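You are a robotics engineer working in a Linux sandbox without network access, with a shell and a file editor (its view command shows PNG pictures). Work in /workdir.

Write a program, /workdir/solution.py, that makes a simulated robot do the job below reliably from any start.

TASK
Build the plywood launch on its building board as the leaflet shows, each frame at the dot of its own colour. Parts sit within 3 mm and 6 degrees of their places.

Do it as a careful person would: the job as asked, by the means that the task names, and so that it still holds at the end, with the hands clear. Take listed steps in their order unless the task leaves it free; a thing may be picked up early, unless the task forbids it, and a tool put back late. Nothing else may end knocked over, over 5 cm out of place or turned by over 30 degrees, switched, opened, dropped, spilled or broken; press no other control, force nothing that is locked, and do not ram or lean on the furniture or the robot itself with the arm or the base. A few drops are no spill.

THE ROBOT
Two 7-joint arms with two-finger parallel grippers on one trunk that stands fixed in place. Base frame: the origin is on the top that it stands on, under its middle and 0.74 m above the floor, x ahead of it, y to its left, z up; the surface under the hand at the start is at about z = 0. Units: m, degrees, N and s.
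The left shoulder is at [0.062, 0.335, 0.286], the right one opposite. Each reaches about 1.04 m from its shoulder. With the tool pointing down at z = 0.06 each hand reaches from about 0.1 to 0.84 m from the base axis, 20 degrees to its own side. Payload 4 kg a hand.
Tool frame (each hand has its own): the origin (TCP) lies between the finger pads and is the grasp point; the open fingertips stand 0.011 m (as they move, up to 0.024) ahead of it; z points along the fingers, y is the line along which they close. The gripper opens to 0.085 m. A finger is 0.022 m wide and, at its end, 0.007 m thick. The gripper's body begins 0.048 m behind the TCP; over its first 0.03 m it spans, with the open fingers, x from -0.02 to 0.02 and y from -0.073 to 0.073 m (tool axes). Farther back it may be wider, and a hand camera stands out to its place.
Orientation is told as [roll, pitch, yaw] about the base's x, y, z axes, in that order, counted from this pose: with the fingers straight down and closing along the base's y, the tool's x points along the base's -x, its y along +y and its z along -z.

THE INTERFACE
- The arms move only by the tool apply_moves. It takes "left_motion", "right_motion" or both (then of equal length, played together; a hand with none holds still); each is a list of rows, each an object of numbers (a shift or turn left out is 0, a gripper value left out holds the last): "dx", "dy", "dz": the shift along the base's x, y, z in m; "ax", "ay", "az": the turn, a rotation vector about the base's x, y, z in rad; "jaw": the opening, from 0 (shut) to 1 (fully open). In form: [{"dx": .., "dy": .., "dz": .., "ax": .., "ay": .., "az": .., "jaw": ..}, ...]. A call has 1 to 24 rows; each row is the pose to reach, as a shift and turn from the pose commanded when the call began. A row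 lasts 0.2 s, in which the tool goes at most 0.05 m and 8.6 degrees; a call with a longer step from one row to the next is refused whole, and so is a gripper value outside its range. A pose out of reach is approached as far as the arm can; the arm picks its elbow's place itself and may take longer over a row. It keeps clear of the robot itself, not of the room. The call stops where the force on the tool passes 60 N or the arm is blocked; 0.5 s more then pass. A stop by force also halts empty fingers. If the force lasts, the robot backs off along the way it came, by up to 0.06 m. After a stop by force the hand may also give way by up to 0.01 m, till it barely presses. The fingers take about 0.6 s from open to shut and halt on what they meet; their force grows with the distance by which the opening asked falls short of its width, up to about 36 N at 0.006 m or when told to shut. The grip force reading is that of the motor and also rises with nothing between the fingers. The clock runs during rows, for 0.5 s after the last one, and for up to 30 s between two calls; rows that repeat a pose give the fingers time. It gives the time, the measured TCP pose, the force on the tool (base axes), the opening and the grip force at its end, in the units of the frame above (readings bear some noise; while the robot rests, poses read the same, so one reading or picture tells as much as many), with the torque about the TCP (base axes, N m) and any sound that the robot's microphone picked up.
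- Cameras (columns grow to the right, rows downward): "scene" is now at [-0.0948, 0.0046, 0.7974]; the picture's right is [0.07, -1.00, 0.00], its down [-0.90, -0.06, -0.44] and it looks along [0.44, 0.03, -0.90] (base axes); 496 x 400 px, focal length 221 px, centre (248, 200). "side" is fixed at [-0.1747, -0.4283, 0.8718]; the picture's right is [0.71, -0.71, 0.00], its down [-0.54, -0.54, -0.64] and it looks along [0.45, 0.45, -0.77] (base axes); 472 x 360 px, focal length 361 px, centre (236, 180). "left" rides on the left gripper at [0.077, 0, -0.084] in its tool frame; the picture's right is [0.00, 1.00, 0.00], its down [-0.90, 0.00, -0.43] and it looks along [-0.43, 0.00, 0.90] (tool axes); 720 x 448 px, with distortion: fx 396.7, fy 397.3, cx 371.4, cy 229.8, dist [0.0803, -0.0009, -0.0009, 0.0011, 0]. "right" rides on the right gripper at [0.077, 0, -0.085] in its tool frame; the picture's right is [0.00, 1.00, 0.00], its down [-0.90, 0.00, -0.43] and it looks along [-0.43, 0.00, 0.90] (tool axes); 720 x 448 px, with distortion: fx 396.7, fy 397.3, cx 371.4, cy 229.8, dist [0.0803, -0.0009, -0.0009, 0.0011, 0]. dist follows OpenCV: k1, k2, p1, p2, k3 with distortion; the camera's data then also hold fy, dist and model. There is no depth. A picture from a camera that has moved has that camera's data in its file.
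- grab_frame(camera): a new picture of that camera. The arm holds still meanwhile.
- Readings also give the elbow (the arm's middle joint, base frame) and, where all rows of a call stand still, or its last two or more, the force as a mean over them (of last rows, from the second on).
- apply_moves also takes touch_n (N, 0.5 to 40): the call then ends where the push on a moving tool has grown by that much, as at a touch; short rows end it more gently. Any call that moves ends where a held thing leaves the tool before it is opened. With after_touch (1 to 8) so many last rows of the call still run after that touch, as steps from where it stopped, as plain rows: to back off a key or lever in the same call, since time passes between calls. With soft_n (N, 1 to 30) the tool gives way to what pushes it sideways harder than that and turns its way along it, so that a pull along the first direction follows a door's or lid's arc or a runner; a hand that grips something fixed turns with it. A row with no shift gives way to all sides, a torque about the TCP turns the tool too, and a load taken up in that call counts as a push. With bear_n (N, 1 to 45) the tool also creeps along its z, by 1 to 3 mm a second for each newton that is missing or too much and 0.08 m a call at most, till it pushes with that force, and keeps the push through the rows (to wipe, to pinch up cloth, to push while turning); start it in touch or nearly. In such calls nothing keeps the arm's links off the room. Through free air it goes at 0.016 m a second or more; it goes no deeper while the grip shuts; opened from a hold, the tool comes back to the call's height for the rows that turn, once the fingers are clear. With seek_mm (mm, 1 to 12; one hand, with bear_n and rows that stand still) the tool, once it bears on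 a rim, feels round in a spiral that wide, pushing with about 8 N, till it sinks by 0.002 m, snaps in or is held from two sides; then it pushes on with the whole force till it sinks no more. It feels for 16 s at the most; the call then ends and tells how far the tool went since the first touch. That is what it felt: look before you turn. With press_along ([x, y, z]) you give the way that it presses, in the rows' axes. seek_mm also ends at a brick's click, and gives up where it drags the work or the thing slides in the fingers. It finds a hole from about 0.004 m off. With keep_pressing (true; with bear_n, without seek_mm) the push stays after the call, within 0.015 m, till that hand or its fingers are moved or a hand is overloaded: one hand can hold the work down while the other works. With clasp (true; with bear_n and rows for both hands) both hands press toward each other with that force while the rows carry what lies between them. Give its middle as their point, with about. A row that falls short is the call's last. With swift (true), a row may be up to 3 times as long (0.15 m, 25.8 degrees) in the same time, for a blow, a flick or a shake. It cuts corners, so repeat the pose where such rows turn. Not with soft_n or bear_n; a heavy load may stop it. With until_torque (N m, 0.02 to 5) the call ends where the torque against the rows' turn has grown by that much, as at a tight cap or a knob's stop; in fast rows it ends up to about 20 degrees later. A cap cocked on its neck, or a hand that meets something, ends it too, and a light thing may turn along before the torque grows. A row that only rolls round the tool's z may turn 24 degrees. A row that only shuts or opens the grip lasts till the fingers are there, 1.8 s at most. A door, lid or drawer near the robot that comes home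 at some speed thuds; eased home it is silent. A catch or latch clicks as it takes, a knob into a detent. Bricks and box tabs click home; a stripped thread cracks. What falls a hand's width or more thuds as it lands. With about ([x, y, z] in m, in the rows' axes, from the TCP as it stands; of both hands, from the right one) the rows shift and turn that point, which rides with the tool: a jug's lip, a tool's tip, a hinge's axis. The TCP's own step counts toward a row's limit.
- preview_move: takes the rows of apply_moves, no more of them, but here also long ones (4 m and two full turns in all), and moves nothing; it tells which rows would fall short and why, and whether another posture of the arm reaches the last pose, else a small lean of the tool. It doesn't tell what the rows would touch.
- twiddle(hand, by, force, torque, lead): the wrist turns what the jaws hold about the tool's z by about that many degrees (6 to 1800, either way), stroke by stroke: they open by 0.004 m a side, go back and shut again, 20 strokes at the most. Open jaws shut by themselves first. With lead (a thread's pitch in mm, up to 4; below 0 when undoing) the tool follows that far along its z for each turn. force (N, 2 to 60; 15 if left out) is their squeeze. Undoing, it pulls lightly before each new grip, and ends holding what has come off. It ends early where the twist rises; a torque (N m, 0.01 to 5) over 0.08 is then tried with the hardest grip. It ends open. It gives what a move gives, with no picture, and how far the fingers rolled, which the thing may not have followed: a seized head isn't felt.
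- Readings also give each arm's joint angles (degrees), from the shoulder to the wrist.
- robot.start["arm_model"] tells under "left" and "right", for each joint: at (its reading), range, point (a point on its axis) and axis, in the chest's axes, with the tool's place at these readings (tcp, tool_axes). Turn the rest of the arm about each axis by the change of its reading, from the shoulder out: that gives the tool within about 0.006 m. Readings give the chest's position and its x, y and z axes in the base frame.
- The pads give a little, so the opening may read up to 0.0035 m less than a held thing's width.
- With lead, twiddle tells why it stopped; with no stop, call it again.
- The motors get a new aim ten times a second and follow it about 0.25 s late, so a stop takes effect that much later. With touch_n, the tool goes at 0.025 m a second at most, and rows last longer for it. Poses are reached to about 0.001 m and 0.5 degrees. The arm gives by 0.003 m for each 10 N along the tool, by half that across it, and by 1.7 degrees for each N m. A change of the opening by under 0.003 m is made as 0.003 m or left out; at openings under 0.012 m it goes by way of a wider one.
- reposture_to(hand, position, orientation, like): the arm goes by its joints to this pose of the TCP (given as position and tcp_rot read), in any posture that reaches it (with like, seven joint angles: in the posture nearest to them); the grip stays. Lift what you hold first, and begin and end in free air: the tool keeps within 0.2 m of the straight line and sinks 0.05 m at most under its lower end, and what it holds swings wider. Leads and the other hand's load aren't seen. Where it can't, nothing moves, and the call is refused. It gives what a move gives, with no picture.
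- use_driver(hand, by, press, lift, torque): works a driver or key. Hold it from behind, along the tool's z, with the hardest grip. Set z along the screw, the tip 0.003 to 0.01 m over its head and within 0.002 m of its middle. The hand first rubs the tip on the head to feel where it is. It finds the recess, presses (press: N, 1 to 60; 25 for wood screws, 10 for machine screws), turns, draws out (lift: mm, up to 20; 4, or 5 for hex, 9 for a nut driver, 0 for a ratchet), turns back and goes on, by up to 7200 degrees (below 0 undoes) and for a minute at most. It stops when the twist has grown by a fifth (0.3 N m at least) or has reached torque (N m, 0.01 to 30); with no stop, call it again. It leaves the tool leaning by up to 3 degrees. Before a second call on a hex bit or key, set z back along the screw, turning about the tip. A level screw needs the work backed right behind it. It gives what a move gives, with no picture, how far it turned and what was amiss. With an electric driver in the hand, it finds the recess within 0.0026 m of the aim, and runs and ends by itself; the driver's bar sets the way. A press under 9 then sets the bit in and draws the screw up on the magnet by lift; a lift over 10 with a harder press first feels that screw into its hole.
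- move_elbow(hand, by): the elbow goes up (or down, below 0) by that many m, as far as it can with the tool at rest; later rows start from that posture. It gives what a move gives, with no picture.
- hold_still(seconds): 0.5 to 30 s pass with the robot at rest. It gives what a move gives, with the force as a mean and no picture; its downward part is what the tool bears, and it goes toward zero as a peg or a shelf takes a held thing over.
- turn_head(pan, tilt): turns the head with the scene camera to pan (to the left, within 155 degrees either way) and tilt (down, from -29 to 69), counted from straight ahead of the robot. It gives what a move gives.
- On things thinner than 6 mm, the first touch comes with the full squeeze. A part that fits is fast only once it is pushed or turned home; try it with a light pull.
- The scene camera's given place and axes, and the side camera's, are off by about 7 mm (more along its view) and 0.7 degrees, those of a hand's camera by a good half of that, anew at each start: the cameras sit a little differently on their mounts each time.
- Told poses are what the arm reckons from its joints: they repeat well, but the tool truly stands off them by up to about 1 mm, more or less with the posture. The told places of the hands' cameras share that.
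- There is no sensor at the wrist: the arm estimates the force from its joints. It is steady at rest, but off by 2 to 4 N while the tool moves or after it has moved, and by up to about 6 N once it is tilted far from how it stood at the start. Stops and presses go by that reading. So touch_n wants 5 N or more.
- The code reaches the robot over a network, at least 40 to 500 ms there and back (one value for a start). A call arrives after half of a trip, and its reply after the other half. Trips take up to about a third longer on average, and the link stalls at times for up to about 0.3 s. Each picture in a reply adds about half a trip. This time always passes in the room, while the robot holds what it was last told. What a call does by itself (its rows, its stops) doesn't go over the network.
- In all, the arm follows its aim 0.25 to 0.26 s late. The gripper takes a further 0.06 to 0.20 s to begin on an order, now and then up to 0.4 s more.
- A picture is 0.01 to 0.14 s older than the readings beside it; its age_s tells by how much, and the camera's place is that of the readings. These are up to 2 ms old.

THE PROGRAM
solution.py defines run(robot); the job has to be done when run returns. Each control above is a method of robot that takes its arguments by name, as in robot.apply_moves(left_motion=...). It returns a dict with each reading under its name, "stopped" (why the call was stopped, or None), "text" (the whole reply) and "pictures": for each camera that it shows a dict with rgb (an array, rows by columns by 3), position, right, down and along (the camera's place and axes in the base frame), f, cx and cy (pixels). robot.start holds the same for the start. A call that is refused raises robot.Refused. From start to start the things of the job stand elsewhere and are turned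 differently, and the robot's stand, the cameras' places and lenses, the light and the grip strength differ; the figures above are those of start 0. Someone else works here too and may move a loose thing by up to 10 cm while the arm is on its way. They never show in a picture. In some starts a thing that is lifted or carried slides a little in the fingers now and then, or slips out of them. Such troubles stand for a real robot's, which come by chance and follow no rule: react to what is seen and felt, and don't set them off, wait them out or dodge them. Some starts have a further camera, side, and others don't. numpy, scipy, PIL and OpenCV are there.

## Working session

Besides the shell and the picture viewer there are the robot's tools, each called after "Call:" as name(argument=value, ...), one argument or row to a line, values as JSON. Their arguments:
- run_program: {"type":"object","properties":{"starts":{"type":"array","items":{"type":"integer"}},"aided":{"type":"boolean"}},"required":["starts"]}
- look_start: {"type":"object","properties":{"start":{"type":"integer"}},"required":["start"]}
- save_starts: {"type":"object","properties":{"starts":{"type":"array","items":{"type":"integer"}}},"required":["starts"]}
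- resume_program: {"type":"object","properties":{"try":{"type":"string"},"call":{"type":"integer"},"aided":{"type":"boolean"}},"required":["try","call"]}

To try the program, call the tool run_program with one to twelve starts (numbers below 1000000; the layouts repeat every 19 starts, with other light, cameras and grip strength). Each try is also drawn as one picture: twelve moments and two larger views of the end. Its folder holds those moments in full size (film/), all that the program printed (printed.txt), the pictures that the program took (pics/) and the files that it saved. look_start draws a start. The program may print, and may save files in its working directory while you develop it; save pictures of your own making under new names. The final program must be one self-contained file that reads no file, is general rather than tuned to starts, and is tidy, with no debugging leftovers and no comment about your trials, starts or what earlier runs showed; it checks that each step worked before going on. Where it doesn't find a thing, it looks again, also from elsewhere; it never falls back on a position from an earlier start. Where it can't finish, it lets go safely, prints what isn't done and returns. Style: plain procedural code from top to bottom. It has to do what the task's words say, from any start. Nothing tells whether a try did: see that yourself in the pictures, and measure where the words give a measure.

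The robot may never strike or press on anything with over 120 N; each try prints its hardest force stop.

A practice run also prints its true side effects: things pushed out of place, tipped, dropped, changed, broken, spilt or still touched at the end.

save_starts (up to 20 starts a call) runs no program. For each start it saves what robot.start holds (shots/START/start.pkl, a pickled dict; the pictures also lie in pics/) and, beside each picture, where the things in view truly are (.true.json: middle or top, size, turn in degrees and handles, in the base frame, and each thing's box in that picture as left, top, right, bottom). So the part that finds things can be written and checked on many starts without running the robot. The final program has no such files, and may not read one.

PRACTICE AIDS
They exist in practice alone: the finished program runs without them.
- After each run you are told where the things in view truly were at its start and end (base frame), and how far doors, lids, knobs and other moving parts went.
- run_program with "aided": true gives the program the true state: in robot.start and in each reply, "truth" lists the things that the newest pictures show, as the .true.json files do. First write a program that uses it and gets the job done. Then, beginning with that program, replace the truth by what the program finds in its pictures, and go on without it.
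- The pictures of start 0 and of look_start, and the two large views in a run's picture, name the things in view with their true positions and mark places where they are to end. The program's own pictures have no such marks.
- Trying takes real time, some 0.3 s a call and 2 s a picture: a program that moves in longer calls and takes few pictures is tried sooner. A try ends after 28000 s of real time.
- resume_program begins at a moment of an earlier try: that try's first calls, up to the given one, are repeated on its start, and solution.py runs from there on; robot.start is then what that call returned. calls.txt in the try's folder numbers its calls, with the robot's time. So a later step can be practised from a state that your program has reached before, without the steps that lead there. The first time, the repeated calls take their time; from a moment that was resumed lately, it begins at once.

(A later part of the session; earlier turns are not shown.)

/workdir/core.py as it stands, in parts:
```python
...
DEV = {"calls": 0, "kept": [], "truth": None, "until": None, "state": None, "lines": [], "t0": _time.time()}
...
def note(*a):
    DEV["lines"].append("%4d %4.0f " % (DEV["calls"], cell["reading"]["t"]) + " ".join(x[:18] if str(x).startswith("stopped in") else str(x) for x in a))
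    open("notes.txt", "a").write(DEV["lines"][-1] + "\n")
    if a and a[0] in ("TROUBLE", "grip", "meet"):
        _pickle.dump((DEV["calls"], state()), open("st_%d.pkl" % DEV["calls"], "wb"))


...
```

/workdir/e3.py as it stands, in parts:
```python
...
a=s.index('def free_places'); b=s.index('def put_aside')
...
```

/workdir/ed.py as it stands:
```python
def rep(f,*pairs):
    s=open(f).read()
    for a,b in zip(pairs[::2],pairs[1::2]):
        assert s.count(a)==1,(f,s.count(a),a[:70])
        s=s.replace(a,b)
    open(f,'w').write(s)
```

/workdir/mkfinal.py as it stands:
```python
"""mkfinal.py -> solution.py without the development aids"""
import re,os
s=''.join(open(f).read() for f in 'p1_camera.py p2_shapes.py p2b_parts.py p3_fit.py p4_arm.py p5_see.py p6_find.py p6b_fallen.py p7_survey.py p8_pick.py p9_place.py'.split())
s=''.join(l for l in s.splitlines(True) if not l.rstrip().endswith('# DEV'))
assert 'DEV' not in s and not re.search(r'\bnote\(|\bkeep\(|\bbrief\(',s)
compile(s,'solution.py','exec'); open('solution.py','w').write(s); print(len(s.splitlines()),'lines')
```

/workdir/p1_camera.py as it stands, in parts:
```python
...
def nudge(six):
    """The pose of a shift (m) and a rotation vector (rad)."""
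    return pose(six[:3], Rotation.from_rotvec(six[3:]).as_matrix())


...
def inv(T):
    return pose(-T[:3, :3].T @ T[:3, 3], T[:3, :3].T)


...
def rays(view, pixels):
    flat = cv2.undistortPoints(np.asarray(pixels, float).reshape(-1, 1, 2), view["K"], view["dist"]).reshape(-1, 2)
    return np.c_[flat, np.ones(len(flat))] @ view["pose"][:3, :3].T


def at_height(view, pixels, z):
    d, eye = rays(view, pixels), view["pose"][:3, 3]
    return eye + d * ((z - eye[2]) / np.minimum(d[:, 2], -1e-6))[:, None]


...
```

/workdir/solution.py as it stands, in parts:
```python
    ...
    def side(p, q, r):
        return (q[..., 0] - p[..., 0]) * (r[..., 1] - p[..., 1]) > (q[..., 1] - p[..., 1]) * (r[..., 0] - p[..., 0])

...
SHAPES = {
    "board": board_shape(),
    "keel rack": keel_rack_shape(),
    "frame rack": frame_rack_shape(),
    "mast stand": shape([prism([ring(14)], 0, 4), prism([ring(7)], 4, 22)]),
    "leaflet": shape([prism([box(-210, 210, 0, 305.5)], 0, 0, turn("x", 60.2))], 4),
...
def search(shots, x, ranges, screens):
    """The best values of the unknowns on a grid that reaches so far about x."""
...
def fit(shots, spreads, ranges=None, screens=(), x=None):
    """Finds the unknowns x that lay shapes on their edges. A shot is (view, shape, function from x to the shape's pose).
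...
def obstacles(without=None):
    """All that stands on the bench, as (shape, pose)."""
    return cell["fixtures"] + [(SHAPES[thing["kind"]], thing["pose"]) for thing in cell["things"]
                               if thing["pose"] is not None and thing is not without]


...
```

```bash
cd /workdir && head -5 p1_camera.py && grep -n "except Blocked as trouble" -A3 p9_place.py; python3 -m pyflakes solution.py 2>&1 | head; cat p0_dev.py
```

```text
import functools
import heapq
import itertools

import cv2
34:        except Blocked as trouble:
35-            note(trouble)  # DEV
36-            continue
37-    raise Trouble("the other hand has no place to watch from")
python3.13: No module named pyflakes


# ---------------------------------------------------------------- development aids
import pickle as _pickle, time as _time, os as _os, base64 as _b64
import warnings as _w; _w.simplefilter("ignore", UserWarning)
np.set_printoptions(suppress=True, linewidth=200)
DEV = {"calls": 0, "kept": [], "truth": None, "until": None, "state": None, "lines": [], "t0": _time.time()}
_KIND = {'plywood keel': 'keel', 'ballast saddle': 'saddle', 'deck stringer': 'stringer', 'wheelhouse roof': 'roof', 'ship funnel': 'funnel', 'deck bollard': 'bollard', 'wooden mast': 'mast'}


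class Counted:
    def __init__(self, robot):
        self.robot, self.Refused = robot, robot.Refused

    def __getattr__(self, name):
        def call(**k):
            DEV["calls"] += 1
            r = getattr(self.robot, name)(**k)
            DEV["pics"] = DEV.get("pics", 0) + (name == "grab_frame")
            if r.get("truth"):
                DEV["truth"] = r["truth"]
            return r
        return call


def note(*a):
    DEV["lines"].append("%4d %4.0f " % (DEV["calls"], cell["reading"]["t"]) + " ".join(x[:18] if str(x).startswith("stopped in") else str(x) for x in a))
    open("notes.txt", "a").write(DEV["lines"][-1] + "\n")
    if a and a[0] in ("TROUBLE", "grip", "meet"):
        _pickle.dump((DEV["calls"], state()), open("st_%d.pkl" % DEV["calls"], "wb"))


def brief(T):
    return "[%.1f %.1f %.1f | %.1f %.1f %.1f]" % (*T[:3, 3] * 1e3, *Rotation.from_matrix(T[:3, :3]).as_euler("xyz", degrees=True))


def true_error(kind, T):
    t = DEV["truth"]
    if isinstance(t, dict):
        t = t.get("things", [x for v in t.values() if isinstance(v, list) for x in v])
    c = [x for x in t or [] if isinstance(x, dict) and _KIND.get(x["name"], x["name"].replace(" dot", "")) == kind]
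    if not c:
        return ""
    DEV.setdefault("sizes", {})[kind] = c[0]["size"]
    x = min(c, key=lambda x: np.linalg.norm(np.array(x["centre"]) - T[:3, 3]))
    return "true-est [%.1f %.1f %.1f | %.1f]" % (*(np.array([*x["centre"][:2], x["foot_top_z"][0]]) - T[:3, 3]) * 1e3, (x["yaw"] - heading(T) + 90) % 180 - 90)


def keep(view, things, name):
    names = {id(m): k for k, m in SHAPES.items()}
    DEV["kept"].append({"name": name, "call": DEV["calls"], "view": {k: view[k] for k in ("camera", "told", "pose", "K", "dist", "tool", "opening")},
                        "n": view["n"], "things": [(names[id(m)], T) for m, T in things],
                        "hands": {h: (opening(h), tool_pose(h)) for h in HANDS}})


class Enough(Exception):
    pass


def state():
    names = {id(m): k for k, m in SHAPES.items()}
    s = {k: v for k, v in cell.items() if k not in ("robot", "reading")}
    s["start"] = {k: v for k, v in cell["start"].items() if k not in ("pictures", "truth")}
    s["fixtures"] = [(names[id(m)], T) for m, T in cell["fixtures"]]
    s["things"] = [{**t, "views": []} for t in cell["things"]]
    s["held"] = {h: s["things"][[u is t for u in cell["things"]].index(True)] for h, t in cell["held"].items()}
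    s["now"] = {k: v for k, v in cell["reading"].items() if k not in ("pictures", "truth")}
    return s


def checkpoint(thing):
    k = [t is thing for t in cell["things"]].index(True)
    if not thing["tries"]:
        _pickle.dump((DEV["calls"], state()), open("state_%d.pkl" % k, "wb"))
        note("=== part", k, thing["kind"], "call", DEV["calls"], "real %.0f" % (_time.time() - DEV["t0"]))
    if thing["kind"] == "aft deck" and not thing["tries"] and dice().uniform() < DEV.get("twist", 0):
        attempt(1, twist_frame, cell["things"][dice().integers(1, 7)])
    if DEV["until"] is not None and k >= DEV["until"]:
        raise Enough("enough")


def dice():
    return DEV.setdefault("random", np.random.default_rng(int(abs(cell["start"]["pictures"]["scene"]["position"][0]) * 1e6) + DEV.get("seed", 0)))


def twist_frame(frame):
    T = frame["pose"]
    note("FORCED twist", frame["kind"])
    hand, grip, width, wide = plan_grip(frame, True)
    hover_at(hand, T @ grip, wide)
    take(hand, frame["kind"], grip, width, wide, lambda part: T)
    move(hand, T @ turn("z", dice().choice([-7, 7])) @ grip)
    set_opening(hand, wide)
    move(hand, shift(z=HOVER) @ tool_pose(hand), 0.008)


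def resumed():
    if not isinstance(cell["robot"], Counted):
        cell["robot"] = Counted(cell["robot"])
    if DEV["state"] is None:
        return False
    DEV["calls"], s = _pickle.loads(_b64.b64decode(DEV["state"]))
    cell.update(s)
    cell["fixtures"] = [(SHAPES[k], T) for k, T in s["fixtures"]]
    for thing, (kind, x, y, z) in zip(cell["things"], BUILD):
        thing["seat"] = shift(x * MM, y * MM, z * MM)
    return True


def dump_views(thing, views, middle, reach, T=None):
    DEV["dumps"] = DEV.get("dumps", 0) + 1
    k = [t is thing for t in cell["things"]].index(True)
    out = [{a: b for a, b in v.items() if a not in ("slopes", "tints", "screens")} for v in views]
    out = [{a: b for a, b in v.items() if a not in ("rgb", "blocked")} | {"blocked": np.packbits(v["blocked"])} for v in out]
    _pickle.dump((k, state(), out, DEV["truth"], middle, reach, T), open("lost_%d.pkl" % DEV["dumps"], "wb"))
    note("dump", DEV["dumps"])


def skip(thing):
    if not thing or thing["tries"] < TRIES or not DEV.get("drop") or thing["kind"] in ("keel", "aft deck", "fore deck", "wheelhouse", "roof"):
        return
    note("SKIP", thing["kind"])
    if thing["pose"] is None or not over_board(thing):
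        thing.update(last=None, skipped=True)


def next_part():
    return next((thing for thing in cell["things"] if not thing["home"] and not thing.get("skipped")), None)


def force_slide(thing):
    if DEV.get("slide") and thing["fallen"] and not thing.get("slid"):
        thing["slid"] = True
        if DEV.setdefault("random", np.random.default_rng(0)).uniform() < DEV["slide"]:
            note("FORCED push")
            return True


def maybe_drop(hand):
    thing = cell["held"][hand]
    random = dice()
    if thing.get("dropped", 0) >= DEV.get("again", 1) or not any(k in thing["kind"] for k in DEV.get("kinds", [""])):
        return
    thing["dropped"] = thing.get("dropped", 0) + 1
    if random.uniform() > DEV.get("drop", 0):
        return
    seat = plan_seat(hand, thing, thing["in hand"], thing["width"])[1]
    if seat is None:
        return
    a, b, f = tool_pose(hand), shift(z=HOVER) @ seat @ inv(thing["in hand"]), np.clip(random.uniform(-0.2, 1.1), 0, 1)
    goal = pose(a[:3, 3] + f * (b - a)[:3, 3], (a if f < 0.5 else b)[:3, :3]) @ nudge(np.r_[0, 0, 0, random.normal(0, [0.12, 0.12, 0.4])])
    if f > 0:
        riders = carry(goal, load_of(hand))
        goal = shift(z=max((skyline()(riders) - riders[:, 2]).max() + 0.022, 0)) @ goal
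        try:
            travel(hand, goal)
        except Blocked:
            pass
    note("DROP", thing["kind"], "%.2f" % f, brief(inv(cell["board"]) @ held_pose(hand)))
    set_opening(hand, min(thing["width"] + 0.012, FULL_OPENING))


def finish():
    note(DEV.get("sizes"))
    _pickle.dump((DEV.get("pics", 0), DEV["kept"]), open("kept.pkl", "wb"))
    _pickle.dump((DEV["calls"], state()), open("state_end.pkl", "wb"))
    print("t", cell["reading"]["t"], "calls", DEV["calls"], "real %.0f" % (_time.time() - DEV["t0"]))


plain_run, plain_survey = run, survey


def survey():
    if not resumed():
        plain_survey()
    if "experiment" in globals():
        experiment()
        raise Enough


def run(robot):
    global TRIES
    TRIES = DEV.get("tries", TRIES)
    try:
        plain_run(robot)
    except Enough:
        pass
    finally:
        finish()
```

```bash
cd /workdir && cat > /tmp/e.py <<'EOF'
from ed import rep
rep('p9_place.py', '''        except Blocked as trouble:
            note(trouble)  # DEV
            continue
''', '''        except Blocked:
            continue
''')
rep('p1_camera.py', '''import functools
import heapq
''', '''"""Builds the plywood launch on its building board, part by part in the leaflet's order.

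The hands' cameras find the parts by laying their shapes on the edges in the pictures. One hand fits a part while the
other watches from the side. A part that has been moved, has slipped or doesn't sit right is looked for and taken anew.
"""
import functools
import heapq
''')
EOF
PYTHONPATH=. python3 /tmp/e.py && python3 mkfinal.py && python3 - <<'EOF'
import ast,collections,re
src=open('/workdir/solution.py').read()
tree=ast.parse(src)
names=collections.Counter(n.id for n in ast.walk(tree) if isinstance(n,ast.Name) and isinstance(n.ctx,ast.Load))
for n in tree.body:
    if isinstance(n,(ast.FunctionDef,ast.ClassDef)) and not names[n.name]: print('unused def',n.name)
    if isinstance(n,ast.Assign):
        for t in n.targets:
            if isinstance(t,ast.Name) and not names[t.id]: print('unused const',t.id)
for f in tree.body:
    if isinstance(f,ast.FunctionDef):
        loads={n.id for n in ast.walk(f) if isinstance(n,ast.Name) and isinstance(n.ctx,ast.Load)}
        stores={n.id for n in ast.walk(f) if isinstance(n,ast.Name) and isinstance(n.ctx,ast.Store)}|{a.arg for n in ast.walk(f) if isinstance(n,ast.arguments) for a in n.args}
        un=stores-loads-{'_'}
        if un: print(f.name,un)
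print(max(len(l) for l in src.splitlines()))
print([l for l in src.splitlines() if re.search(r'open\(|pickle|truth|trial|start \d',l)])
EOF
```

```text
2352 lines
unused def at_height
fit_in_hand {'count'}
boat_views {'count', 'share'}
set_square {'part'}
159
[]
```

```bash
cd /workdir && grep -n "at_height" *.py | head; grep -n -B1 -A6 "x, share, count = fit" p8_pick.py p9_place.py
```

```text
core.py:101:def at_height(view, pixels, z):
p1_camera.py:106:def at_height(view, pixels, z):
solution.py:106:def at_height(view, pixels, z):
t1.py:18:print('bottom',carry(inv(B0),at_height(r3(4),[f(205,959,2.4),f(1424,965,2.4)],0)))
t1.py:20:print('mast foot',carry(inv(B0),at_height(R4(37),[((1572-936)/1.3,(808-582)/1.3)],0.003)))
p8_pick.py-362-    swing = leeway / max(length(carry(inv(pads) @ held_pose(hand), model["points"])).max(), 0.04)
p8_pick.py:363:    x, share, count = fit([(view, model, place) for view in views], [leeway, 0.0015, leeway, 0.012, swing, 0.012],
p8_pick.py-364-                          [leeway, 0.002, leeway, 0, swing, 0], obstacles())
p8_pick.py-365-    note("  held", np.round(x * 1e3, 1), round(share, 2), count, true_error(thing["kind"], place(x)))  # DEV
p8_pick.py-366-    for view in views:  # DEV
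p8_pick.py-367-        keep(view, built() + [(model, place(x))], "held " + thing["kind"])  # DEV
p8_pick.py-368-    if share > 0.4:
p8_pick.py-369-        thing["in hand"] = inv(tool) @ place(x)
--
p9_place.py-42-    for view in views:
p9_place.py:43:        x, share, count = fit([(view, boat, lambda x: about @ nudge(x) @ inv(about))], [0.0015] * 3 + [0.004] * 3,
p9_place.py-44-                              [0.003, 0.003, 0.0015, 0, 0, 0], [(SHAPES[thing["kind"]], T)])
p9_place.py-45-        view["pose"] = about @ inv(nudge(x)) @ inv(about) @ view["pose"]
p9_place.py-46-        note("  view", view["camera"], np.round(x * 1e3, 1), round(share, 2), count)  # DEV
p9_place.py-47-    for host in cell["things"]:
p9_place.py-48-        if host["kind"] == FITS[thing["kind"]][3]:
p9_place.py-49-            host["pose"] = refit(host, views, [(SHAPES[thing["kind"]], T)], np.zeros(6))[0]
```

```bash
cd /workdir && cat > /tmp/e.py <<'EOF'
from ed import rep
rep('p1_camera.py', '''def at_height(view, pixels, z):
    d, eye = rays(view, pixels), view["pose"][:3, 3]
    return eye + d * ((z - eye[2]) / np.minimum(d[:, 2], -1e-6))[:, None]


''', '')
rep('p8_pick.py', '''    x, share, count = fit([(view, model, place) for view in views], [leeway, 0.0015, leeway, 0.012, swing, 0.012],
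                          [leeway, 0.002, leeway, 0, swing, 0], obstacles())
    note("  held", np.round(x * 1e3, 1), round(share, 2), count, true''', '''    x, share, _ = fit([(view, model, place) for view in views], [leeway, 0.0015, leeway, 0.012, swing, 0.012],
                      [leeway, 0.002, leeway, 0, swing, 0], obstacles())
    note("  held", np.round(x * 1e3, 1), round(share, 2), _, true''')
rep('p9_place.py', '''        x, share, count = fit([(view, boat, lambda x: about @ nudge(x) @ inv(about))], [0.0015] * 3 + [0.004] * 3,
                              [0.003, 0.003, 0.0015, 0, 0, 0], [(SHAPES[thing["kind"]], T)])
''', '''        x = fit([(view, boat, lambda x: about @ nudge(x) @ inv(about))], [0.0015] * 3 + [0.004] * 3,
                [0.003, 0.003, 0.0015, 0, 0, 0], [(SHAPES[thing["kind"]], T)])[0]
''', '''np.round(x * 1e3, 1), round(share, 2), count)  # DEV''', '''np.round(x * 1e3, 1))  # DEV''')
EOF
PYTHONPATH=. python3 /tmp/e.py && python3 mkfinal.py && mkdir -p old/c10 && cp p*.py solution.py old/c10/
```

```text
2347 lines
```

Call:
run_program(
  starts=[152,154,155,156,158,160,161,162,166,153,157,159],
)

```text
start 152: the program ran to its end; ended at 1834 s after 563 calls; force stops 0; side effects: none; picture: runs/026_start152/film.png
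truly, at the start (base frame, m): plywood keel middle [0.445, 0.067, 0.035], turned -90.0 degrees; red dot frame middle [0.235, 0.405, 0.039], turned -90.0 degrees; orange dot frame middle [0.365, 0.3, 0.035], turned -90.0 degrees; yellow dot frame middle [0.365, 0.353, 0.039], turned -90.0 degrees; green dot frame middle [0.235, 0.3, 0.039], turned -90.0 degrees; blue dot frame middle [0.365, 0.405, 0.035], turned -90.0 degrees; purple dot frame middle [0.235, 0.353, 0.039], turned -90.0 degrees; ballast saddle middle [0.458, 0.325, 0.011], turned 11.0 degrees; ballast saddle middle [0.454, 0.45, 0.011], turned 138.0 degrees; deck stringer middle [0.477, 0.142, 0.008], turned -93.0 degrees; deck stringer middle [0.4, 0.07, 0.015], turned -90.0 degrees; aft deck middle [0.286, -0.241, 0.016], turned -97.0 degrees; fore deck middle [0.546, -0.222, 0.009], turned -135.0 degrees; wheelhouse middle [0.167, -0.155, 0.022], turned -9.0 degrees; wheelhouse roof middle [0.053, -0.226, 0.012], turned -177.0 degrees; ship funnel middle [0.089, 0.246, 0.021], turned 64.0 degrees
truly, at the end (base frame, m): plywood keel middle [0.24, 0.067, 0.043], turned -90.0 degrees; red dot frame middle [0.24, 0.205, 0.047], turned -90.0 degrees; orange dot frame middle [0.24, 0.155, 0.043], turned 90.0 degrees; yellow dot frame middle [0.24, 0.105, 0.047], turned 90.0 degrees; green dot frame middle [0.24, 0.054, 0.047], turned 90.0 degrees; blue dot frame middle [0.508, 0.305, 0.013], turned -53.0 degrees; purple dot frame middle [0.235, 0.353, 0.039], turned -90.0 degrees; ballast saddle middle [0.459, 0.326, 0.011], turned 13.0 degrees; ballast saddle middle [0.454, 0.45, 0.011], turned 138.0 degrees; deck stringer middle [0.48, 0.141, 0.008], turned -94.0 degrees; deck stringer middle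 [0.4, 0.07, 0.015], turned -90.0 degrees; aft deck middle [0.286, -0.241, 0.016], turned -97.0 degrees; fore deck middle [0.546, -0.222, 0.009], turned -135.0 degrees; wheelhouse middle [0.167, -0.155, 0.022], turned -9.0 degrees; wheelhouse roof middle [0.053, -0.226, 0.012], turned -177.0 degrees; ship funnel middle [0.089, 0.246, 0.021], turned 64.0 degrees
the blue frame slipped out of the fingers
the blue frame slipped out of the fingers
the blue frame lay badly and was pushed along
the blue frame lay badly and was pushed along
the blue frame lay badly and was pushed along
the blue frame lay badly and was pushed along
the blue frame lay badly and was pushed along
the blue frame lay badly and was pushed along
the blue frame lay badly and was pushed along
the blue frame lay badly and was pushed along
the blue frame lay badly and was pushed along
the blue frame lay badly and was pushed along
Not fitted: blue frame, purple frame, saddle, saddle, stringer, stringer, aft deck, fore deck, funnel, wheelhouse, roof, bollard, bollard, mast

start 154: the program ran to its end; ended at 1265 s after 768 calls; force stops 0; side effects: none; picture: runs/026_start154/film.png
truly, at the start (base frame, m): plywood keel middle [0.495, 0.017, 0.035], turned -90.0 degrees; red dot frame middle [0.285, 0.355, 0.039], turned -90.0 degrees; orange dot frame middle [0.415, 0.25, 0.035], turned -90.0 degrees; yellow dot frame middle [0.415, 0.303, 0.039], turned -90.0 degrees; green dot frame middle [0.285, 0.25, 0.039], turned -90.0 degrees; blue dot frame middle [0.415, 0.355, 0.035], turned -90.0 degrees; purple dot frame middle [0.285, 0.303, 0.039], turned -90.0 degrees; ballast saddle middle [0.104, 0.17, 0.011], turned 98.0 degrees; ballast saddle middle [0.507, 0.218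, 0.011], turned -151.0 degrees; deck stringer middle [0.261, 0.067, 0.015], turned 23.0 degrees; deck stringer middle [0.594, -0.167, 0.008], turned -7.0 degrees; aft deck middle [0.395, -0.256, 0.016], turned -85.0 degrees; fore deck middle [0.653, -0.284, 0.009], turned 7.0 degrees; wheelhouse middle [0.17, -0.04, 0.022], turned -164.0 degrees; wheelhouse roof middle [0.163, -0.261, 0.012], turned 62.0 degrees; ship funnel middle [0.374, 0.438, 0.021], turned -44.0 degrees
truly, at the end (base frame, m): plywood keel middle [0.29, 0.017, 0.043], turned -90.0 degrees; red dot frame middle [0.29, 0.155, 0.046], turned -90.0 degrees; orange dot frame middle [0.29, 0.105, 0.043], turned 90.0 degrees; yellow dot frame middle [0.29, 0.055, 0.047], turned 90.0 degrees; green dot frame middle [0.29, 0.005, 0.046], turned -90.0 degrees; blue dot frame middle [0.29, -0.045, 0.043], turned 90.0 degrees; purple dot frame middle [0.29, -0.092, 0.046], turned 90.0 degrees; ballast saddle middle [0.29, 0.08, 0.045], turned -90.0 degrees; ballast saddle middle [0.29, 0.029, 0.045], turned -90.0 degrees; deck stringer middle [0.268, 0.055, 0.066], turned 90.0 degrees; deck stringer middle [0.312, 0.055, 0.066], turned 90.0 degrees; aft deck middle [0.291, 0.1, 0.09], turned -90.0 degrees; fore deck middle [0.291, -0.055, 0.083], turned -90.0 degrees; wheelhouse middle [0.291, -0.037, 0.1], turned -90.0 degrees; wheelhouse roof middle [0.291, -0.037, 0.127], turned 89.0 degrees; ship funnel middle [0.291, 0.09, 0.113], turned 167.0 degrees
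The launch is built.

start 155: the program ran to its end; ended at 1443 s after 768 calls; force stops 0; side effects: none; picture: runs/026_start155/film.png
truly, at the start (base frame, m): plywood keel middle [0.495, -0.083, 0.035], turned -90.0 degrees; red dot frame middle [0.285, 0.255, 0.039], turned -90.0 degrees; orange dot frame middle [0.415, 0.15, 0.035], turned -90.0 degrees; yellow dot frame middle [0.415, 0.203, 0.039], turned -90.0 degrees; green dot frame middle [0.285, 0.15, 0.039], turned -90.0 degrees; blue dot frame middle [0.415, 0.255, 0.035], turned -90.0 degrees; purple dot frame middle [0.285, 0.203, 0.039], turned -90.0 degrees; ballast saddle middle [0.157, 0.234, 0.011], turned 47.0 degrees; ballast saddle middle [0.468, 0.31, 0.011], turned 95.0 degrees; deck stringer middle [0.322, -0.183, 0.015], turned 2.0 degrees; deck stringer middle [0.288, -0.074, 0.015], turned -135.0 degrees; aft deck middle [0.399, -0.338, 0.016], turned -84.0 degrees; fore deck middle [0.589, -0.356, 0.009], turned 21.0 degrees; wheelhouse middle [0.097, -0.186, 0.022], turned -25.0 degrees; wheelhouse roof middle [0.209, -0.371, 0.012], turned 3.0 degrees; ship funnel middle [0.392, -0.234, 0.021], turned -94.0 degrees
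truly, at the end (base frame, m): plywood keel middle [0.29, -0.083, 0.043], turned -90.0 degrees; red dot frame middle [0.29, 0.055, 0.046], turned 89.0 degrees; orange dot frame middle [0.29, 0.005, 0.043], turned 90.0 degrees; yellow dot frame middle [0.29, -0.045, 0.047], turned 90.0 degrees; green dot frame middle [0.29, -0.095, 0.046], turned 89.0 degrees; blue dot frame middle [0.29, -0.145, 0.043], turned 89.0 degrees; purple dot frame middle [0.29, -0.192, 0.046], turned 90.0 degrees; ballast saddle middle [0.29, -0.07, 0.045], turned 90.0 degrees; deck stringer middle [0.312, -0.046, 0.066], turned 90.0 degrees; deck stringer middle [0.268, -0.046, 0.066], turned 90.0 degrees; aft deck middle [0.29, 0.0, 0.09], turned -90.0 degrees; fore deck middle [0.291, -0.156, 0.083], turned -90.0 degrees; wheelhouse middle [0.291, -0.137, 0.1], turned -91.0 degrees; wheelhouse roof middle [0.291, -0.137, 0.127], turned 89.0 degrees; ship funnel middle [0.29, -0.01, 0.113], turned -36.0 degrees; deck bollard middle [0.266, 0.04, 0.086], turned -82.0 degrees
The launch is built.

start 156: the program ran to its end; ended at 1326 s after 755 calls; force stops 0; side effects: none; picture: runs/026_start156/film.png
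truly, at the start (base frame, m): plywood keel middle [0.495, -0.033, 0.035], turned -90.0 degrees; red dot frame middle [0.285, 0.305, 0.039], turned -90.0 degrees; orange dot frame middle [0.415, 0.2, 0.035], turned -90.0 degrees; yellow dot frame middle [0.415, 0.253, 0.039], turned -90.0 degrees; green dot frame middle [0.285, 0.2, 0.039], turned -90.0 degrees; blue dot frame middle [0.415, 0.305, 0.035], turned -90.0 degrees; purple dot frame middle [0.285, 0.253, 0.039], turned -90.0 degrees; ballast saddle middle [0.492, 0.335, 0.011], turned 43.0 degrees; ballast saddle middle [0.418, 0.125, 0.011], turned 32.0 degrees; deck stringer middle [0.303, 0.008, 0.015], turned -165.0 degrees; deck stringer middle [0.45, -0.03, 0.015], turned -90.0 degrees; aft deck middle [0.43, -0.307, 0.016], turned -88.0 degrees; fore deck middle [0.612, -0.253, 0.009], turned -161.0 degrees; wheelhouse middle [0.261, -0.282, 0.022], turned 165.0 degrees; wheelhouse roof middle [0.15, -0.101, 0.012], turned 72.0 degrees; ship funnel middle [0.279, 0.387, 0.021], turned 112.0 degrees
truly, at the end (base frame, m): plywood keel middle [0.29, -0.033, 0.043], turned -90.0 degrees; red dot frame middle [0.29, 0.105, 0.046], turned 91.0 degrees; orange dot frame middle [0.29, 0.055, 0.043], turned -90.0 degrees; yellow dot frame middle [0.29, 0.005, 0.047], turned -90.0 degrees; green dot frame middle [0.29, -0.045, 0.046], turned 90.0 degrees; blue dot frame middle [0.29, -0.095, 0.043], turned -90.0 degrees; purple dot frame middle [0.291, -0.142, 0.046], turned 90.0 degrees; ballast saddle middle [0.29, 0.029, 0.045], turned -90.0 degrees; ballast saddle middle [0.29, -0.021, 0.045], turned 90.0 degrees; deck stringer middle [0.268, 0.004, 0.066], turned -90.0 degrees; deck stringer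 middle [0.312, 0.005, 0.066], turned -90.0 degrees; aft deck middle [0.29, 0.052, 0.09], turned -90.0 degrees; fore deck middle [0.291, -0.104, 0.083], turned -90.0 degrees; wheelhouse middle [0.291, -0.085, 0.1], turned -90.0 degrees; wheelhouse roof middle [0.292, -0.085, 0.127], turned 90.0 degrees; ship funnel middle [0.29, 0.041, 0.113], turned -158.0 degrees
the saddle isn't where it was
The launch is built.

start 158: the program ran to its end; ended at 1470 s after 821 calls; force stops 0; side effects: none; picture: runs/026_start158/film.png
truly, at the start (base frame, m): plywood keel middle [0.445, 0.067, 0.035], turned -90.0 degrees; red dot frame middle [0.235, 0.405, 0.039], turned -90.0 degrees; orange dot frame middle [0.365, 0.3, 0.035], turned -90.0 degrees; yellow dot frame middle [0.365, 0.353, 0.039], turned -90.0 degrees; green dot frame middle [0.235, 0.3, 0.039], turned -90.0 degrees; blue dot frame middle [0.365, 0.405, 0.035], turned -90.0 degrees; purple dot frame middle [0.235, 0.353, 0.039], turned -90.0 degrees; ballast saddle middle [0.465, 0.475, 0.011], turned -143.0 degrees; ballast saddle middle [0.355, 0.501, 0.011], turned -148.0 degrees; deck stringer middle [0.378, 0.267, 0.01], turned -7.0 degrees; deck stringer middle [0.174, -0.048, 0.014], turned 136.0 degrees; aft deck middle [0.355, -0.205, 0.016], turned -90.0 degrees; fore deck middle [0.499, -0.245, 0.009], turned -104.0 degrees; wheelhouse middle [0.222, -0.198, 0.022], turned 94.0 degrees; wheelhouse roof middle [0.043, -0.201, 0.012], turned 73.0 degrees; ship funnel middle [0.123, 0.128, 0.021], turned 180.0 degrees
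truly, at the end (base frame, m): plywood keel middle [0.24, 0.067, 0.043], turned -90.0 degrees; red dot frame middle [0.24, 0.204, 0.046], turned -90.0 degrees; orange dot frame middle [0.24, 0.155, 0.043], turned -90.0 degrees; yellow dot frame middle [0.24, 0.104, 0.047], turned -90.0 degrees; green dot frame middle [0.24, 0.055, 0.046], turned 90.0 degrees; blue dot frame middle [0.24, 0.005, 0.043], turned -90.0 degrees; purple dot frame middle [0.24, -0.043, 0.046], turned 90.0 degrees; ballast saddle middle [0.24, 0.13, 0.045], turned 90.0 degrees; ballast saddle middle [0.24, 0.08, 0.045], turned 90.0 degrees; deck stringer middle [0.262, 0.104, 0.066], turned 90.0 degrees; deck stringer middle [0.218, 0.105, 0.066], turned -90.0 degrees; aft deck middle [0.241, 0.151, 0.09], turned -90.0 degrees; fore deck middle [0.241, -0.005, 0.083], turned -90.0 degrees; wheelhouse middle [0.241, 0.014, 0.1], turned -91.0 degrees; wheelhouse roof middle [0.241, 0.014, 0.127], turned 88.0 degrees; ship funnel middle [0.241, 0.141, 0.113], turned 120.0 degrees
the wheelhouse isn't where it was
The launch is built.

start 160: the program ran to its end; ended at 1696 s after 901 calls; force stops 0; side effects: none; picture: runs/026_start160/film.png
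truly, at the start (base frame, m): plywood keel middle [0.445, -0.133, 0.035], turned -90.0 degrees; red dot frame middle [0.235, 0.205, 0.039], turned -90.0 degrees; orange dot frame middle [0.365, 0.1, 0.035], turned -90.0 degrees; yellow dot frame middle [0.365, 0.153, 0.039], turned -90.0 degrees; green dot frame middle [0.235, 0.1, 0.039], turned -90.0 degrees; blue dot frame middle [0.365, 0.205, 0.035], turned -90.0 degrees; purple dot frame middle [0.235, 0.153, 0.039], turned -90.0 degrees; ballast saddle middle [0.503, 0.204, 0.011], turned 90.0 degrees; ballast saddle middle [0.611, 0.214, 0.011], turned 180.0 degrees; deck stringer middle [0.268, -0.068, 0.015], turned 178.0 degrees; deck stringer middle [0.4, -0.13, 0.015], turned -90.0 degrees; aft deck middle [0.358, -0.422, 0.016], turned -87.0 degrees; fore deck middle [0.546, -0.398, 0.009], turned 75.0 degrees; wheelhouse middle [0.242, -0.376, 0.022], turned -173.0 degrees; wheelhouse roof middle [0.221, -0.464, 0.012], turned -176.0 degrees; ship funnel middle [0.482, -0.052, 0.021], turned -145.0 degrees
truly, at the end (base frame, m): plywood keel middle [0.24, -0.133, 0.043], turned -90.0 degrees; red dot frame middle [0.24, 0.005, 0.046], turned 90.0 degrees; orange dot frame middle [0.24, -0.046, 0.043], turned 90.0 degrees; yellow dot frame middle [0.24, -0.095, 0.047], turned 90.0 degrees; green dot frame middle [0.24, -0.145, 0.046], turned -89.0 degrees; blue dot frame middle [0.24, -0.195, 0.043], turned 90.0 degrees; purple dot frame middle [0.241, -0.242, 0.046], turned 90.0 degrees; ballast saddle middle [0.24, -0.07, 0.045], turned 90.0 degrees; ballast saddle middle [0.24, -0.121, 0.045], turned 89.0 degrees; deck stringer middle [0.262, -0.095, 0.066], turned 90.0 degrees; deck stringer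 middle [0.218, -0.095, 0.066], turned -90.0 degrees; aft deck middle [0.24, -0.05, 0.09], turned -89.0 degrees; fore deck middle [0.24, -0.205, 0.083], turned -90.0 degrees; wheelhouse middle [0.241, -0.187, 0.1], turned -90.0 degrees; wheelhouse roof middle [0.241, -0.186, 0.127], turned -90.0 degrees; ship funnel middle [0.241, -0.06, 0.113], turned -26.0 degrees
the keel slipped out of the fingers
the blue frame slipped out of the fingers
the saddle slipped out of the fingers
the saddle needs another grip
The launch is built.

start 161: the program ran to its end; ended at 1748 s after 872 calls; force stops 0; side effects: none; picture: runs/026_start161/film.png
truly, at the start (base frame, m): plywood keel middle [0.395, 0.017, 0.035], turned -90.0 degrees; red dot frame middle [0.185, 0.355, 0.039], turned -90.0 degrees; orange dot frame middle [0.315, 0.25, 0.035], turned -90.0 degrees; yellow dot frame middle [0.315, 0.303, 0.039], turned -90.0 degrees; green dot frame middle [0.185, 0.25, 0.039], turned -90.0 degrees; blue dot frame middle [0.315, 0.355, 0.035], turned -90.0 degrees; purple dot frame middle [0.185, 0.303, 0.039], turned -90.0 degrees; ballast saddle middle [0.39, 0.209, 0.011], turned -106.0 degrees; ballast saddle middle [0.404, 0.352, 0.011], turned -1.0 degrees; deck stringer middle [0.083, 0.086, 0.008], turned 89.0 degrees; deck stringer middle [0.159, -0.088, 0.015], turned 7.0 degrees; aft deck middle [0.279, -0.256, 0.016], turned -99.0 degrees; fore deck middle [0.475, -0.285, 0.009], turned -63.0 degrees; wheelhouse middle [0.322, -0.123, 0.022], turned 174.0 degrees; wheelhouse roof middle [0.101, -0.198, 0.012], turned -35.0 degrees; ship funnel middle [0.299, 0.188, 0.021], turned -139.0 degrees
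truly, at the end (base frame, m): plywood keel middle [0.19, 0.017, 0.043], turned -90.0 degrees; red dot frame middle [0.19, 0.155, 0.046], turned -90.0 degrees; orange dot frame middle [0.19, 0.105, 0.043], turned -89.0 degrees; yellow dot frame middle [0.19, 0.055, 0.047], turned 91.0 degrees; green dot frame middle [0.19, 0.005, 0.046], turned 91.0 degrees; blue dot frame middle [0.19, -0.045, 0.043], turned 90.0 degrees; purple dot frame middle [0.19, -0.092, 0.046], turned -90.0 degrees; ballast saddle middle [0.19, 0.03, 0.045], turned -90.0 degrees; ballast saddle middle [0.19, 0.079, 0.045], turned -90.0 degrees; deck stringer middle [0.212, 0.055, 0.066], turned 90.0 degrees; deck stringer middle [0.168, 0.054, 0.066], turned 90.0 degrees; aft deck middle [0.19, 0.099, 0.09], turned -90.0 degrees; fore deck middle [0.191, -0.055, 0.083], turned -90.0 degrees; wheelhouse middle [0.191, -0.036, 0.1], turned -90.0 degrees; wheelhouse roof middle [0.192, -0.036, 0.127], turned 90.0 degrees; ship funnel middle [0.19, 0.089, 0.113], turned 72.0 degrees
the mast lay badly and was pushed along
The launch is built.

start 162: the program ran to its end; ended at 1292 s after 757 calls; force stops 0; side effects: none; picture: runs/026_start162/film.png
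truly, at the start (base frame, m): plywood keel middle [0.495, 0.017, 0.035], turned -90.0 degrees; red dot frame middle [0.285, 0.355, 0.039], turned -90.0 degrees; orange dot frame middle [0.415, 0.25, 0.035], turned -90.0 degrees; yellow dot frame middle [0.415, 0.303, 0.039], turned -90.0 degrees; green dot frame middle [0.285, 0.25, 0.039], turned -90.0 degrees; blue dot frame middle [0.415, 0.355, 0.035], turned -90.0 degrees; purple dot frame middle [0.285, 0.303, 0.039], turned -90.0 degrees; ballast saddle middle [0.373, 0.012, 0.011], turned 88.0 degrees; ballast saddle middle [0.235, 0.406, 0.011], turned -19.0 degrees; deck stringer middle [0.405, 0.02, 0.015], turned -90.0 degrees; deck stringer middle [0.438, 0.074, 0.01], turned -90.0 degrees; aft deck middle [0.408, -0.249, 0.016], turned -118.0 degrees; fore deck middle [0.618, -0.284, 0.009], turned -43.0 degrees; wheelhouse middle [0.142, 0.022, 0.022], turned -89.0 degrees; wheelhouse roof middle [0.126, -0.233, 0.012], turned 19.0 degrees; ship funnel middle [0.496, 0.364, 0.021], turned 164.0 degrees
truly, at the end (base frame, m): plywood keel middle [0.29, 0.017, 0.043], turned -90.0 degrees; red dot frame middle [0.29, 0.155, 0.046], turned -90.0 degrees; orange dot frame middle [0.29, 0.105, 0.043], turned -90.0 degrees; yellow dot frame middle [0.29, 0.055, 0.047], turned -90.0 degrees; green dot frame middle [0.29, 0.004, 0.046], turned -90.0 degrees; blue dot frame middle [0.29, -0.045, 0.043], turned -90.0 degrees; purple dot frame middle [0.29, -0.093, 0.046], turned 91.0 degrees; ballast saddle middle [0.29, 0.029, 0.045], turned 90.0 degrees; ballast saddle middle [0.29, 0.08, 0.045], turned 90.0 degrees; deck stringer middle [0.268, 0.055, 0.066], turned 90.0 degrees; deck stringer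 middle [0.312, 0.055, 0.066], turned 90.0 degrees; aft deck middle [0.291, 0.101, 0.09], turned -90.0 degrees; fore deck middle [0.29, -0.054, 0.083], turned -89.0 degrees; wheelhouse middle [0.29, -0.036, 0.1], turned -89.0 degrees; wheelhouse roof middle [0.29, -0.035, 0.127], turned -89.0 degrees; ship funnel middle [0.291, 0.09, 0.113], turned 130.0 degrees
the aft deck isn't where it was
The launch is built.

start 166: the program ran to its end; ended at 1342 s after 770 calls; force stops 0; side effects: none; picture: runs/026_start166/film.png
truly, at the start (base frame, m): plywood keel middle [0.395, -0.083, 0.035], turned -90.0 degrees; red dot frame middle [0.185, 0.255, 0.039], turned -90.0 degrees; orange dot frame middle [0.315, 0.15, 0.035], turned -90.0 degrees; yellow dot frame middle [0.315, 0.203, 0.039], turned -90.0 degrees; green dot frame middle [0.185, 0.15, 0.039], turned -90.0 degrees; blue dot frame middle [0.315, 0.255, 0.035], turned -90.0 degrees; purple dot frame middle [0.185, 0.203, 0.039], turned -90.0 degrees; ballast saddle middle [0.087, 0.19, 0.011], turned 128.0 degrees; ballast saddle middle [0.327, 0.407, 0.011], turned 62.0 degrees; deck stringer middle [0.198, -0.059, 0.015], turned 7.0 degrees; deck stringer middle [0.35, -0.08, 0.015], turned -90.0 degrees; aft deck middle [0.313, -0.324, 0.016], turned -92.0 degrees; fore deck middle [0.515, -0.41, 0.009], turned 73.0 degrees; wheelhouse middle [0.201, -0.439, 0.022], turned -121.0 degrees; wheelhouse roof middle [-0.013, -0.209, 0.012], turned -76.0 degrees; ship funnel middle [0.1, 0.247, 0.021], turned 101.0 degrees
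truly, at the end (base frame, m): plywood keel middle [0.19, -0.083, 0.043], turned -90.0 degrees; red dot frame middle [0.19, 0.055, 0.046], turned -90.0 degrees; orange dot frame middle [0.19, 0.005, 0.043], turned -90.0 degrees; yellow dot frame middle [0.19, -0.045, 0.047], turned -90.0 degrees; green dot frame middle [0.19, -0.095, 0.046], turned -90.0 degrees; blue dot frame middle [0.19, -0.145, 0.043], turned -90.0 degrees; purple dot frame middle [0.19, -0.192, 0.046], turned 90.0 degrees; ballast saddle middle [0.191, -0.069, 0.045], turned -90.0 degrees; ballast saddle middle [0.19, -0.02, 0.045], turned 90.0 degrees; deck stringer middle [0.168, -0.045, 0.066], turned 90.0 degrees; deck stringer middle [0.212, -0.045, 0.066], turned -90.0 degrees; aft deck middle [0.191, 0.0, 0.09], turned -90.0 degrees; fore deck middle [0.19, -0.154, 0.083], turned -90.0 degrees; wheelhouse middle [0.189, -0.135, 0.1], turned -90.0 degrees; wheelhouse roof middle [0.189, -0.135, 0.127], turned -90.0 degrees; ship funnel middle [0.191, -0.01, 0.113], turned 97.0 degrees
The launch is built.

start 153: the program ran to its end; ended at 1499 s after 795 calls; force stops 0; side effects: none; picture: runs/026_start153/film.png
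truly, at the start (base frame, m): plywood keel middle [0.495, 0.117, 0.035], turned -90.0 degrees; red dot frame middle [0.285, 0.455, 0.039], turned -90.0 degrees; orange dot frame middle [0.415, 0.35, 0.035], turned -90.0 degrees; yellow dot frame middle [0.415, 0.403, 0.039], turned -90.0 degrees; green dot frame middle [0.285, 0.35, 0.039], turned -90.0 degrees; blue dot frame middle [0.415, 0.455, 0.035], turned -90.0 degrees; purple dot frame middle [0.285, 0.403, 0.039], turned -90.0 degrees; ballast saddle middle [0.181, 0.248, 0.011], turned 81.0 degrees; ballast saddle middle [0.537, 0.155, 0.011], turned 6.0 degrees; deck stringer middle [0.272, 0.015, 0.015], turned 167.0 degrees; deck stringer middle [0.258, 0.168, 0.015], turned -167.0 degrees; aft deck middle [0.428, -0.137, 0.016], turned -112.0 degrees; fore deck middle [0.633, -0.14, 0.009], turned 22.0 degrees; wheelhouse middle [0.245, -0.106, 0.022], turned 59.0 degrees; wheelhouse roof middle [0.154, -0.205, 0.012], turned -140.0 degrees; ship funnel middle [0.492, 0.406, 0.021], turned 90.0 degrees
truly, at the end (base frame, m): plywood keel middle [0.29, 0.117, 0.043], turned -90.0 degrees; red dot frame middle [0.29, 0.254, 0.046], turned 90.0 degrees; orange dot frame middle [0.29, 0.204, 0.043], turned -91.0 degrees; yellow dot frame middle [0.29, 0.154, 0.047], turned -90.0 degrees; green dot frame middle [0.29, 0.105, 0.046], turned 90.0 degrees; blue dot frame middle [0.29, 0.055, 0.043], turned -90.0 degrees; purple dot frame middle [0.29, 0.007, 0.046], turned 90.0 degrees; ballast saddle middle [0.29, 0.13, 0.045], turned 90.0 degrees; ballast saddle middle [0.29, 0.179, 0.045], turned -90.0 degrees; deck stringer middle [0.268, 0.154, 0.066], turned -90.0 degrees; deck stringer middle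 [0.312, 0.155, 0.066], turned -90.0 degrees; aft deck middle [0.291, 0.2, 0.09], turned -90.0 degrees; fore deck middle [0.291, 0.045, 0.083], turned -90.0 degrees; wheelhouse middle [0.291, 0.064, 0.1], turned -90.0 degrees; wheelhouse roof middle [0.292, 0.064, 0.127], turned -90.0 degrees; ship funnel middle [0.291, 0.189, 0.113], turned 61.0 degrees
The launch is built.

start 157: the program ran to its end; ended at 1293 s after 768 calls; force stops 0; side effects: none; picture: runs/026_start157/film.png
truly, at the start (base frame, m): plywood keel middle [0.495, -0.083, 0.035], turned -90.0 degrees; red dot frame middle [0.285, 0.255, 0.039], turned -90.0 degrees; orange dot frame middle [0.415, 0.15, 0.035], turned -90.0 degrees; yellow dot frame middle [0.415, 0.203, 0.039], turned -90.0 degrees; green dot frame middle [0.285, 0.15, 0.039], turned -90.0 degrees; blue dot frame middle [0.415, 0.255, 0.035], turned -90.0 degrees; purple dot frame middle [0.285, 0.203, 0.039], turned -90.0 degrees; ballast saddle middle [0.151, -0.083, 0.011], turned -27.0 degrees; ballast saddle middle [0.47, 0.316, 0.011], turned 9.0 degrees; deck stringer middle [0.405, -0.08, 0.015], turned -90.0 degrees; deck stringer middle [0.533, -0.077, 0.008], turned 86.0 degrees; aft deck middle [0.405, -0.354, 0.016], turned -90.0 degrees; fore deck middle [0.592, -0.413, 0.009], turned -126.0 degrees; wheelhouse middle [0.304, -0.314, 0.022], turned -149.0 degrees; wheelhouse roof middle [0.241, -0.423, 0.012], turned 63.0 degrees; ship funnel middle [0.154, 0.253, 0.021], turned 47.0 degrees
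truly, at the end (base frame, m): plywood keel middle [0.29, -0.083, 0.043], turned -90.0 degrees; red dot frame middle [0.29, 0.055, 0.046], turned 90.0 degrees; orange dot frame middle [0.29, 0.005, 0.043], turned 90.0 degrees; yellow dot frame middle [0.29, -0.045, 0.047], turned 90.0 degrees; green dot frame middle [0.29, -0.095, 0.046], turned 90.0 degrees; blue dot frame middle [0.29, -0.145, 0.043], turned 90.0 degrees; purple dot frame middle [0.29, -0.192, 0.046], turned 90.0 degrees; ballast saddle middle [0.29, -0.07, 0.045], turned -90.0 degrees; ballast saddle middle [0.29, -0.019, 0.045], turned -90.0 degrees; deck stringer middle [0.268, -0.044, 0.066], turned -90.0 degrees; deck stringer middle [0.312, -0.045, 0.066], turned 90.0 degrees; aft deck middle [0.291, 0.0, 0.09], turned -90.0 degrees; fore deck middle [0.291, -0.154, 0.083], turned -90.0 degrees; wheelhouse middle [0.291, -0.135, 0.1], turned -90.0 degrees; wheelhouse roof middle [0.29, -0.135, 0.127], turned -90.0 degrees; ship funnel middle [0.291, -0.01, 0.113], turned 54.0 degrees
The launch is built.

start 159: the program ran to its end; ended at 2076 s after 930 calls; force stops 0; side effects: none; picture: runs/026_start159/film.png
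truly, at the start (base frame, m): plywood keel middle [0.445, 0.067, 0.035], turned -90.0 degrees; red dot frame middle [0.235, 0.405, 0.039], turned -90.0 degrees; orange dot frame middle [0.365, 0.3, 0.035], turned -90.0 degrees; yellow dot frame middle [0.365, 0.353, 0.039], turned -90.0 degrees; green dot frame middle [0.235, 0.3, 0.039], turned -90.0 degrees; blue dot frame middle [0.365, 0.405, 0.035], turned -90.0 degrees; purple dot frame middle [0.235, 0.353, 0.039], turned -90.0 degrees; ballast saddle middle [0.542, 0.446, 0.011], turned -22.0 degrees; ballast saddle middle [0.473, 0.432, 0.011], turned -154.0 degrees; deck stringer middle [0.329, -0.018, 0.008], turned -89.0 degrees; deck stringer middle [0.402, 0.019, 0.014], turned 87.0 degrees; aft deck middle [0.283, -0.248, 0.016], turned 5.0 degrees; fore deck middle [0.561, -0.236, 0.009], turned -94.0 degrees; wheelhouse middle [0.41, -0.174, 0.022], turned -19.0 degrees; wheelhouse roof middle [0.063, -0.221, 0.012], turned -100.0 degrees; ship funnel middle [0.064, 0.087, 0.021], turned 163.0 degrees
truly, at the end (base frame, m): plywood keel middle [0.24, 0.067, 0.043], turned -90.0 degrees; red dot frame middle [0.24, 0.205, 0.046], turned -89.0 degrees; orange dot frame middle [0.24, 0.155, 0.043], turned -89.0 degrees; yellow dot frame middle [0.24, 0.104, 0.047], turned -91.0 degrees; green dot frame middle [0.24, 0.055, 0.046], turned -90.0 degrees; blue dot frame middle [0.24, 0.005, 0.043], turned -89.0 degrees; purple dot frame middle [0.24, -0.042, 0.046], turned 89.0 degrees; ballast saddle middle [0.24, 0.131, 0.045], turned -89.0 degrees; ballast saddle middle [0.24, 0.08, 0.045], turned 90.0 degrees; deck stringer middle [0.218, 0.103, 0.066], turned -90.0 degrees; deck stringer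 middle [0.262, 0.106, 0.066], turned 90.0 degrees; aft deck middle [0.241, 0.15, 0.09], turned -90.0 degrees; fore deck middle [0.24, -0.005, 0.083], turned -90.0 degrees; wheelhouse middle [0.24, 0.013, 0.1], turned -90.0 degrees; wheelhouse roof middle [0.24, 0.013, 0.127], turned 90.0 degrees; ship funnel middle [0.241, 0.14, 0.113], turned 4.0 degrees
the orange frame slipped out of the fingers
the saddle slipped out of the fingers
no hand can get at the stringer
a frame under the aft deck stands askew
The launch is built.
```

```bash
cd /workdir && ls runs/026_start152 && ls runs/026_start152/pics | grep -c png && ls runs/026_start152/pics | grep png | tail -30 | tr '\n' ' ' && cat mont.py
```

```text
calls.txt
film
film.png
pics
printed.txt
solution.py
146
480_left.png 483_left.png 486_left.png 491_right.png 505_left.png 508_left.png 511_left.png 514_left.png 518_left.png 521_left.png 524_left.png 527_left.png 539_left.png 542_left.png 545_left.png 548_left.png 551_left.png 554_left.png 566_left.png 569_left.png 572_left.png 575_left.png 579_left.png 582_left.png 594_left.png 597_left.png 600_left.png 603_left.png 607_left.png 610_left.png import sys, cv2, numpy as np
def mont(files,out,cols,scale=1.0,crop=None):
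    ims=[]
    for f in files:
        im=cv2.imread(f) if isinstance(f,str) else f
        if crop: im=im[crop[1]:crop[3],crop[0]:crop[2]]
        im=cv2.resize(im,None,fx=scale,fy=scale,interpolation=cv2.INTER_CUBIC if scale>=1 else cv2.INTER_AREA)
        ims.append(im)
    h=max(i.shape[0] for i in ims); w=max(i.shape[1] for i in ims)
    rows=(len(ims)+cols-1)//cols
    M=np.zeros((rows*h,cols*w,3),np.uint8)
    for k,i in enumerate(ims):
        M[k//cols*h:k//cols*h+i.shape[0],k%cols*w:k%cols*w+i.shape[1]]=i
    cv2.imwrite(out,M)
```

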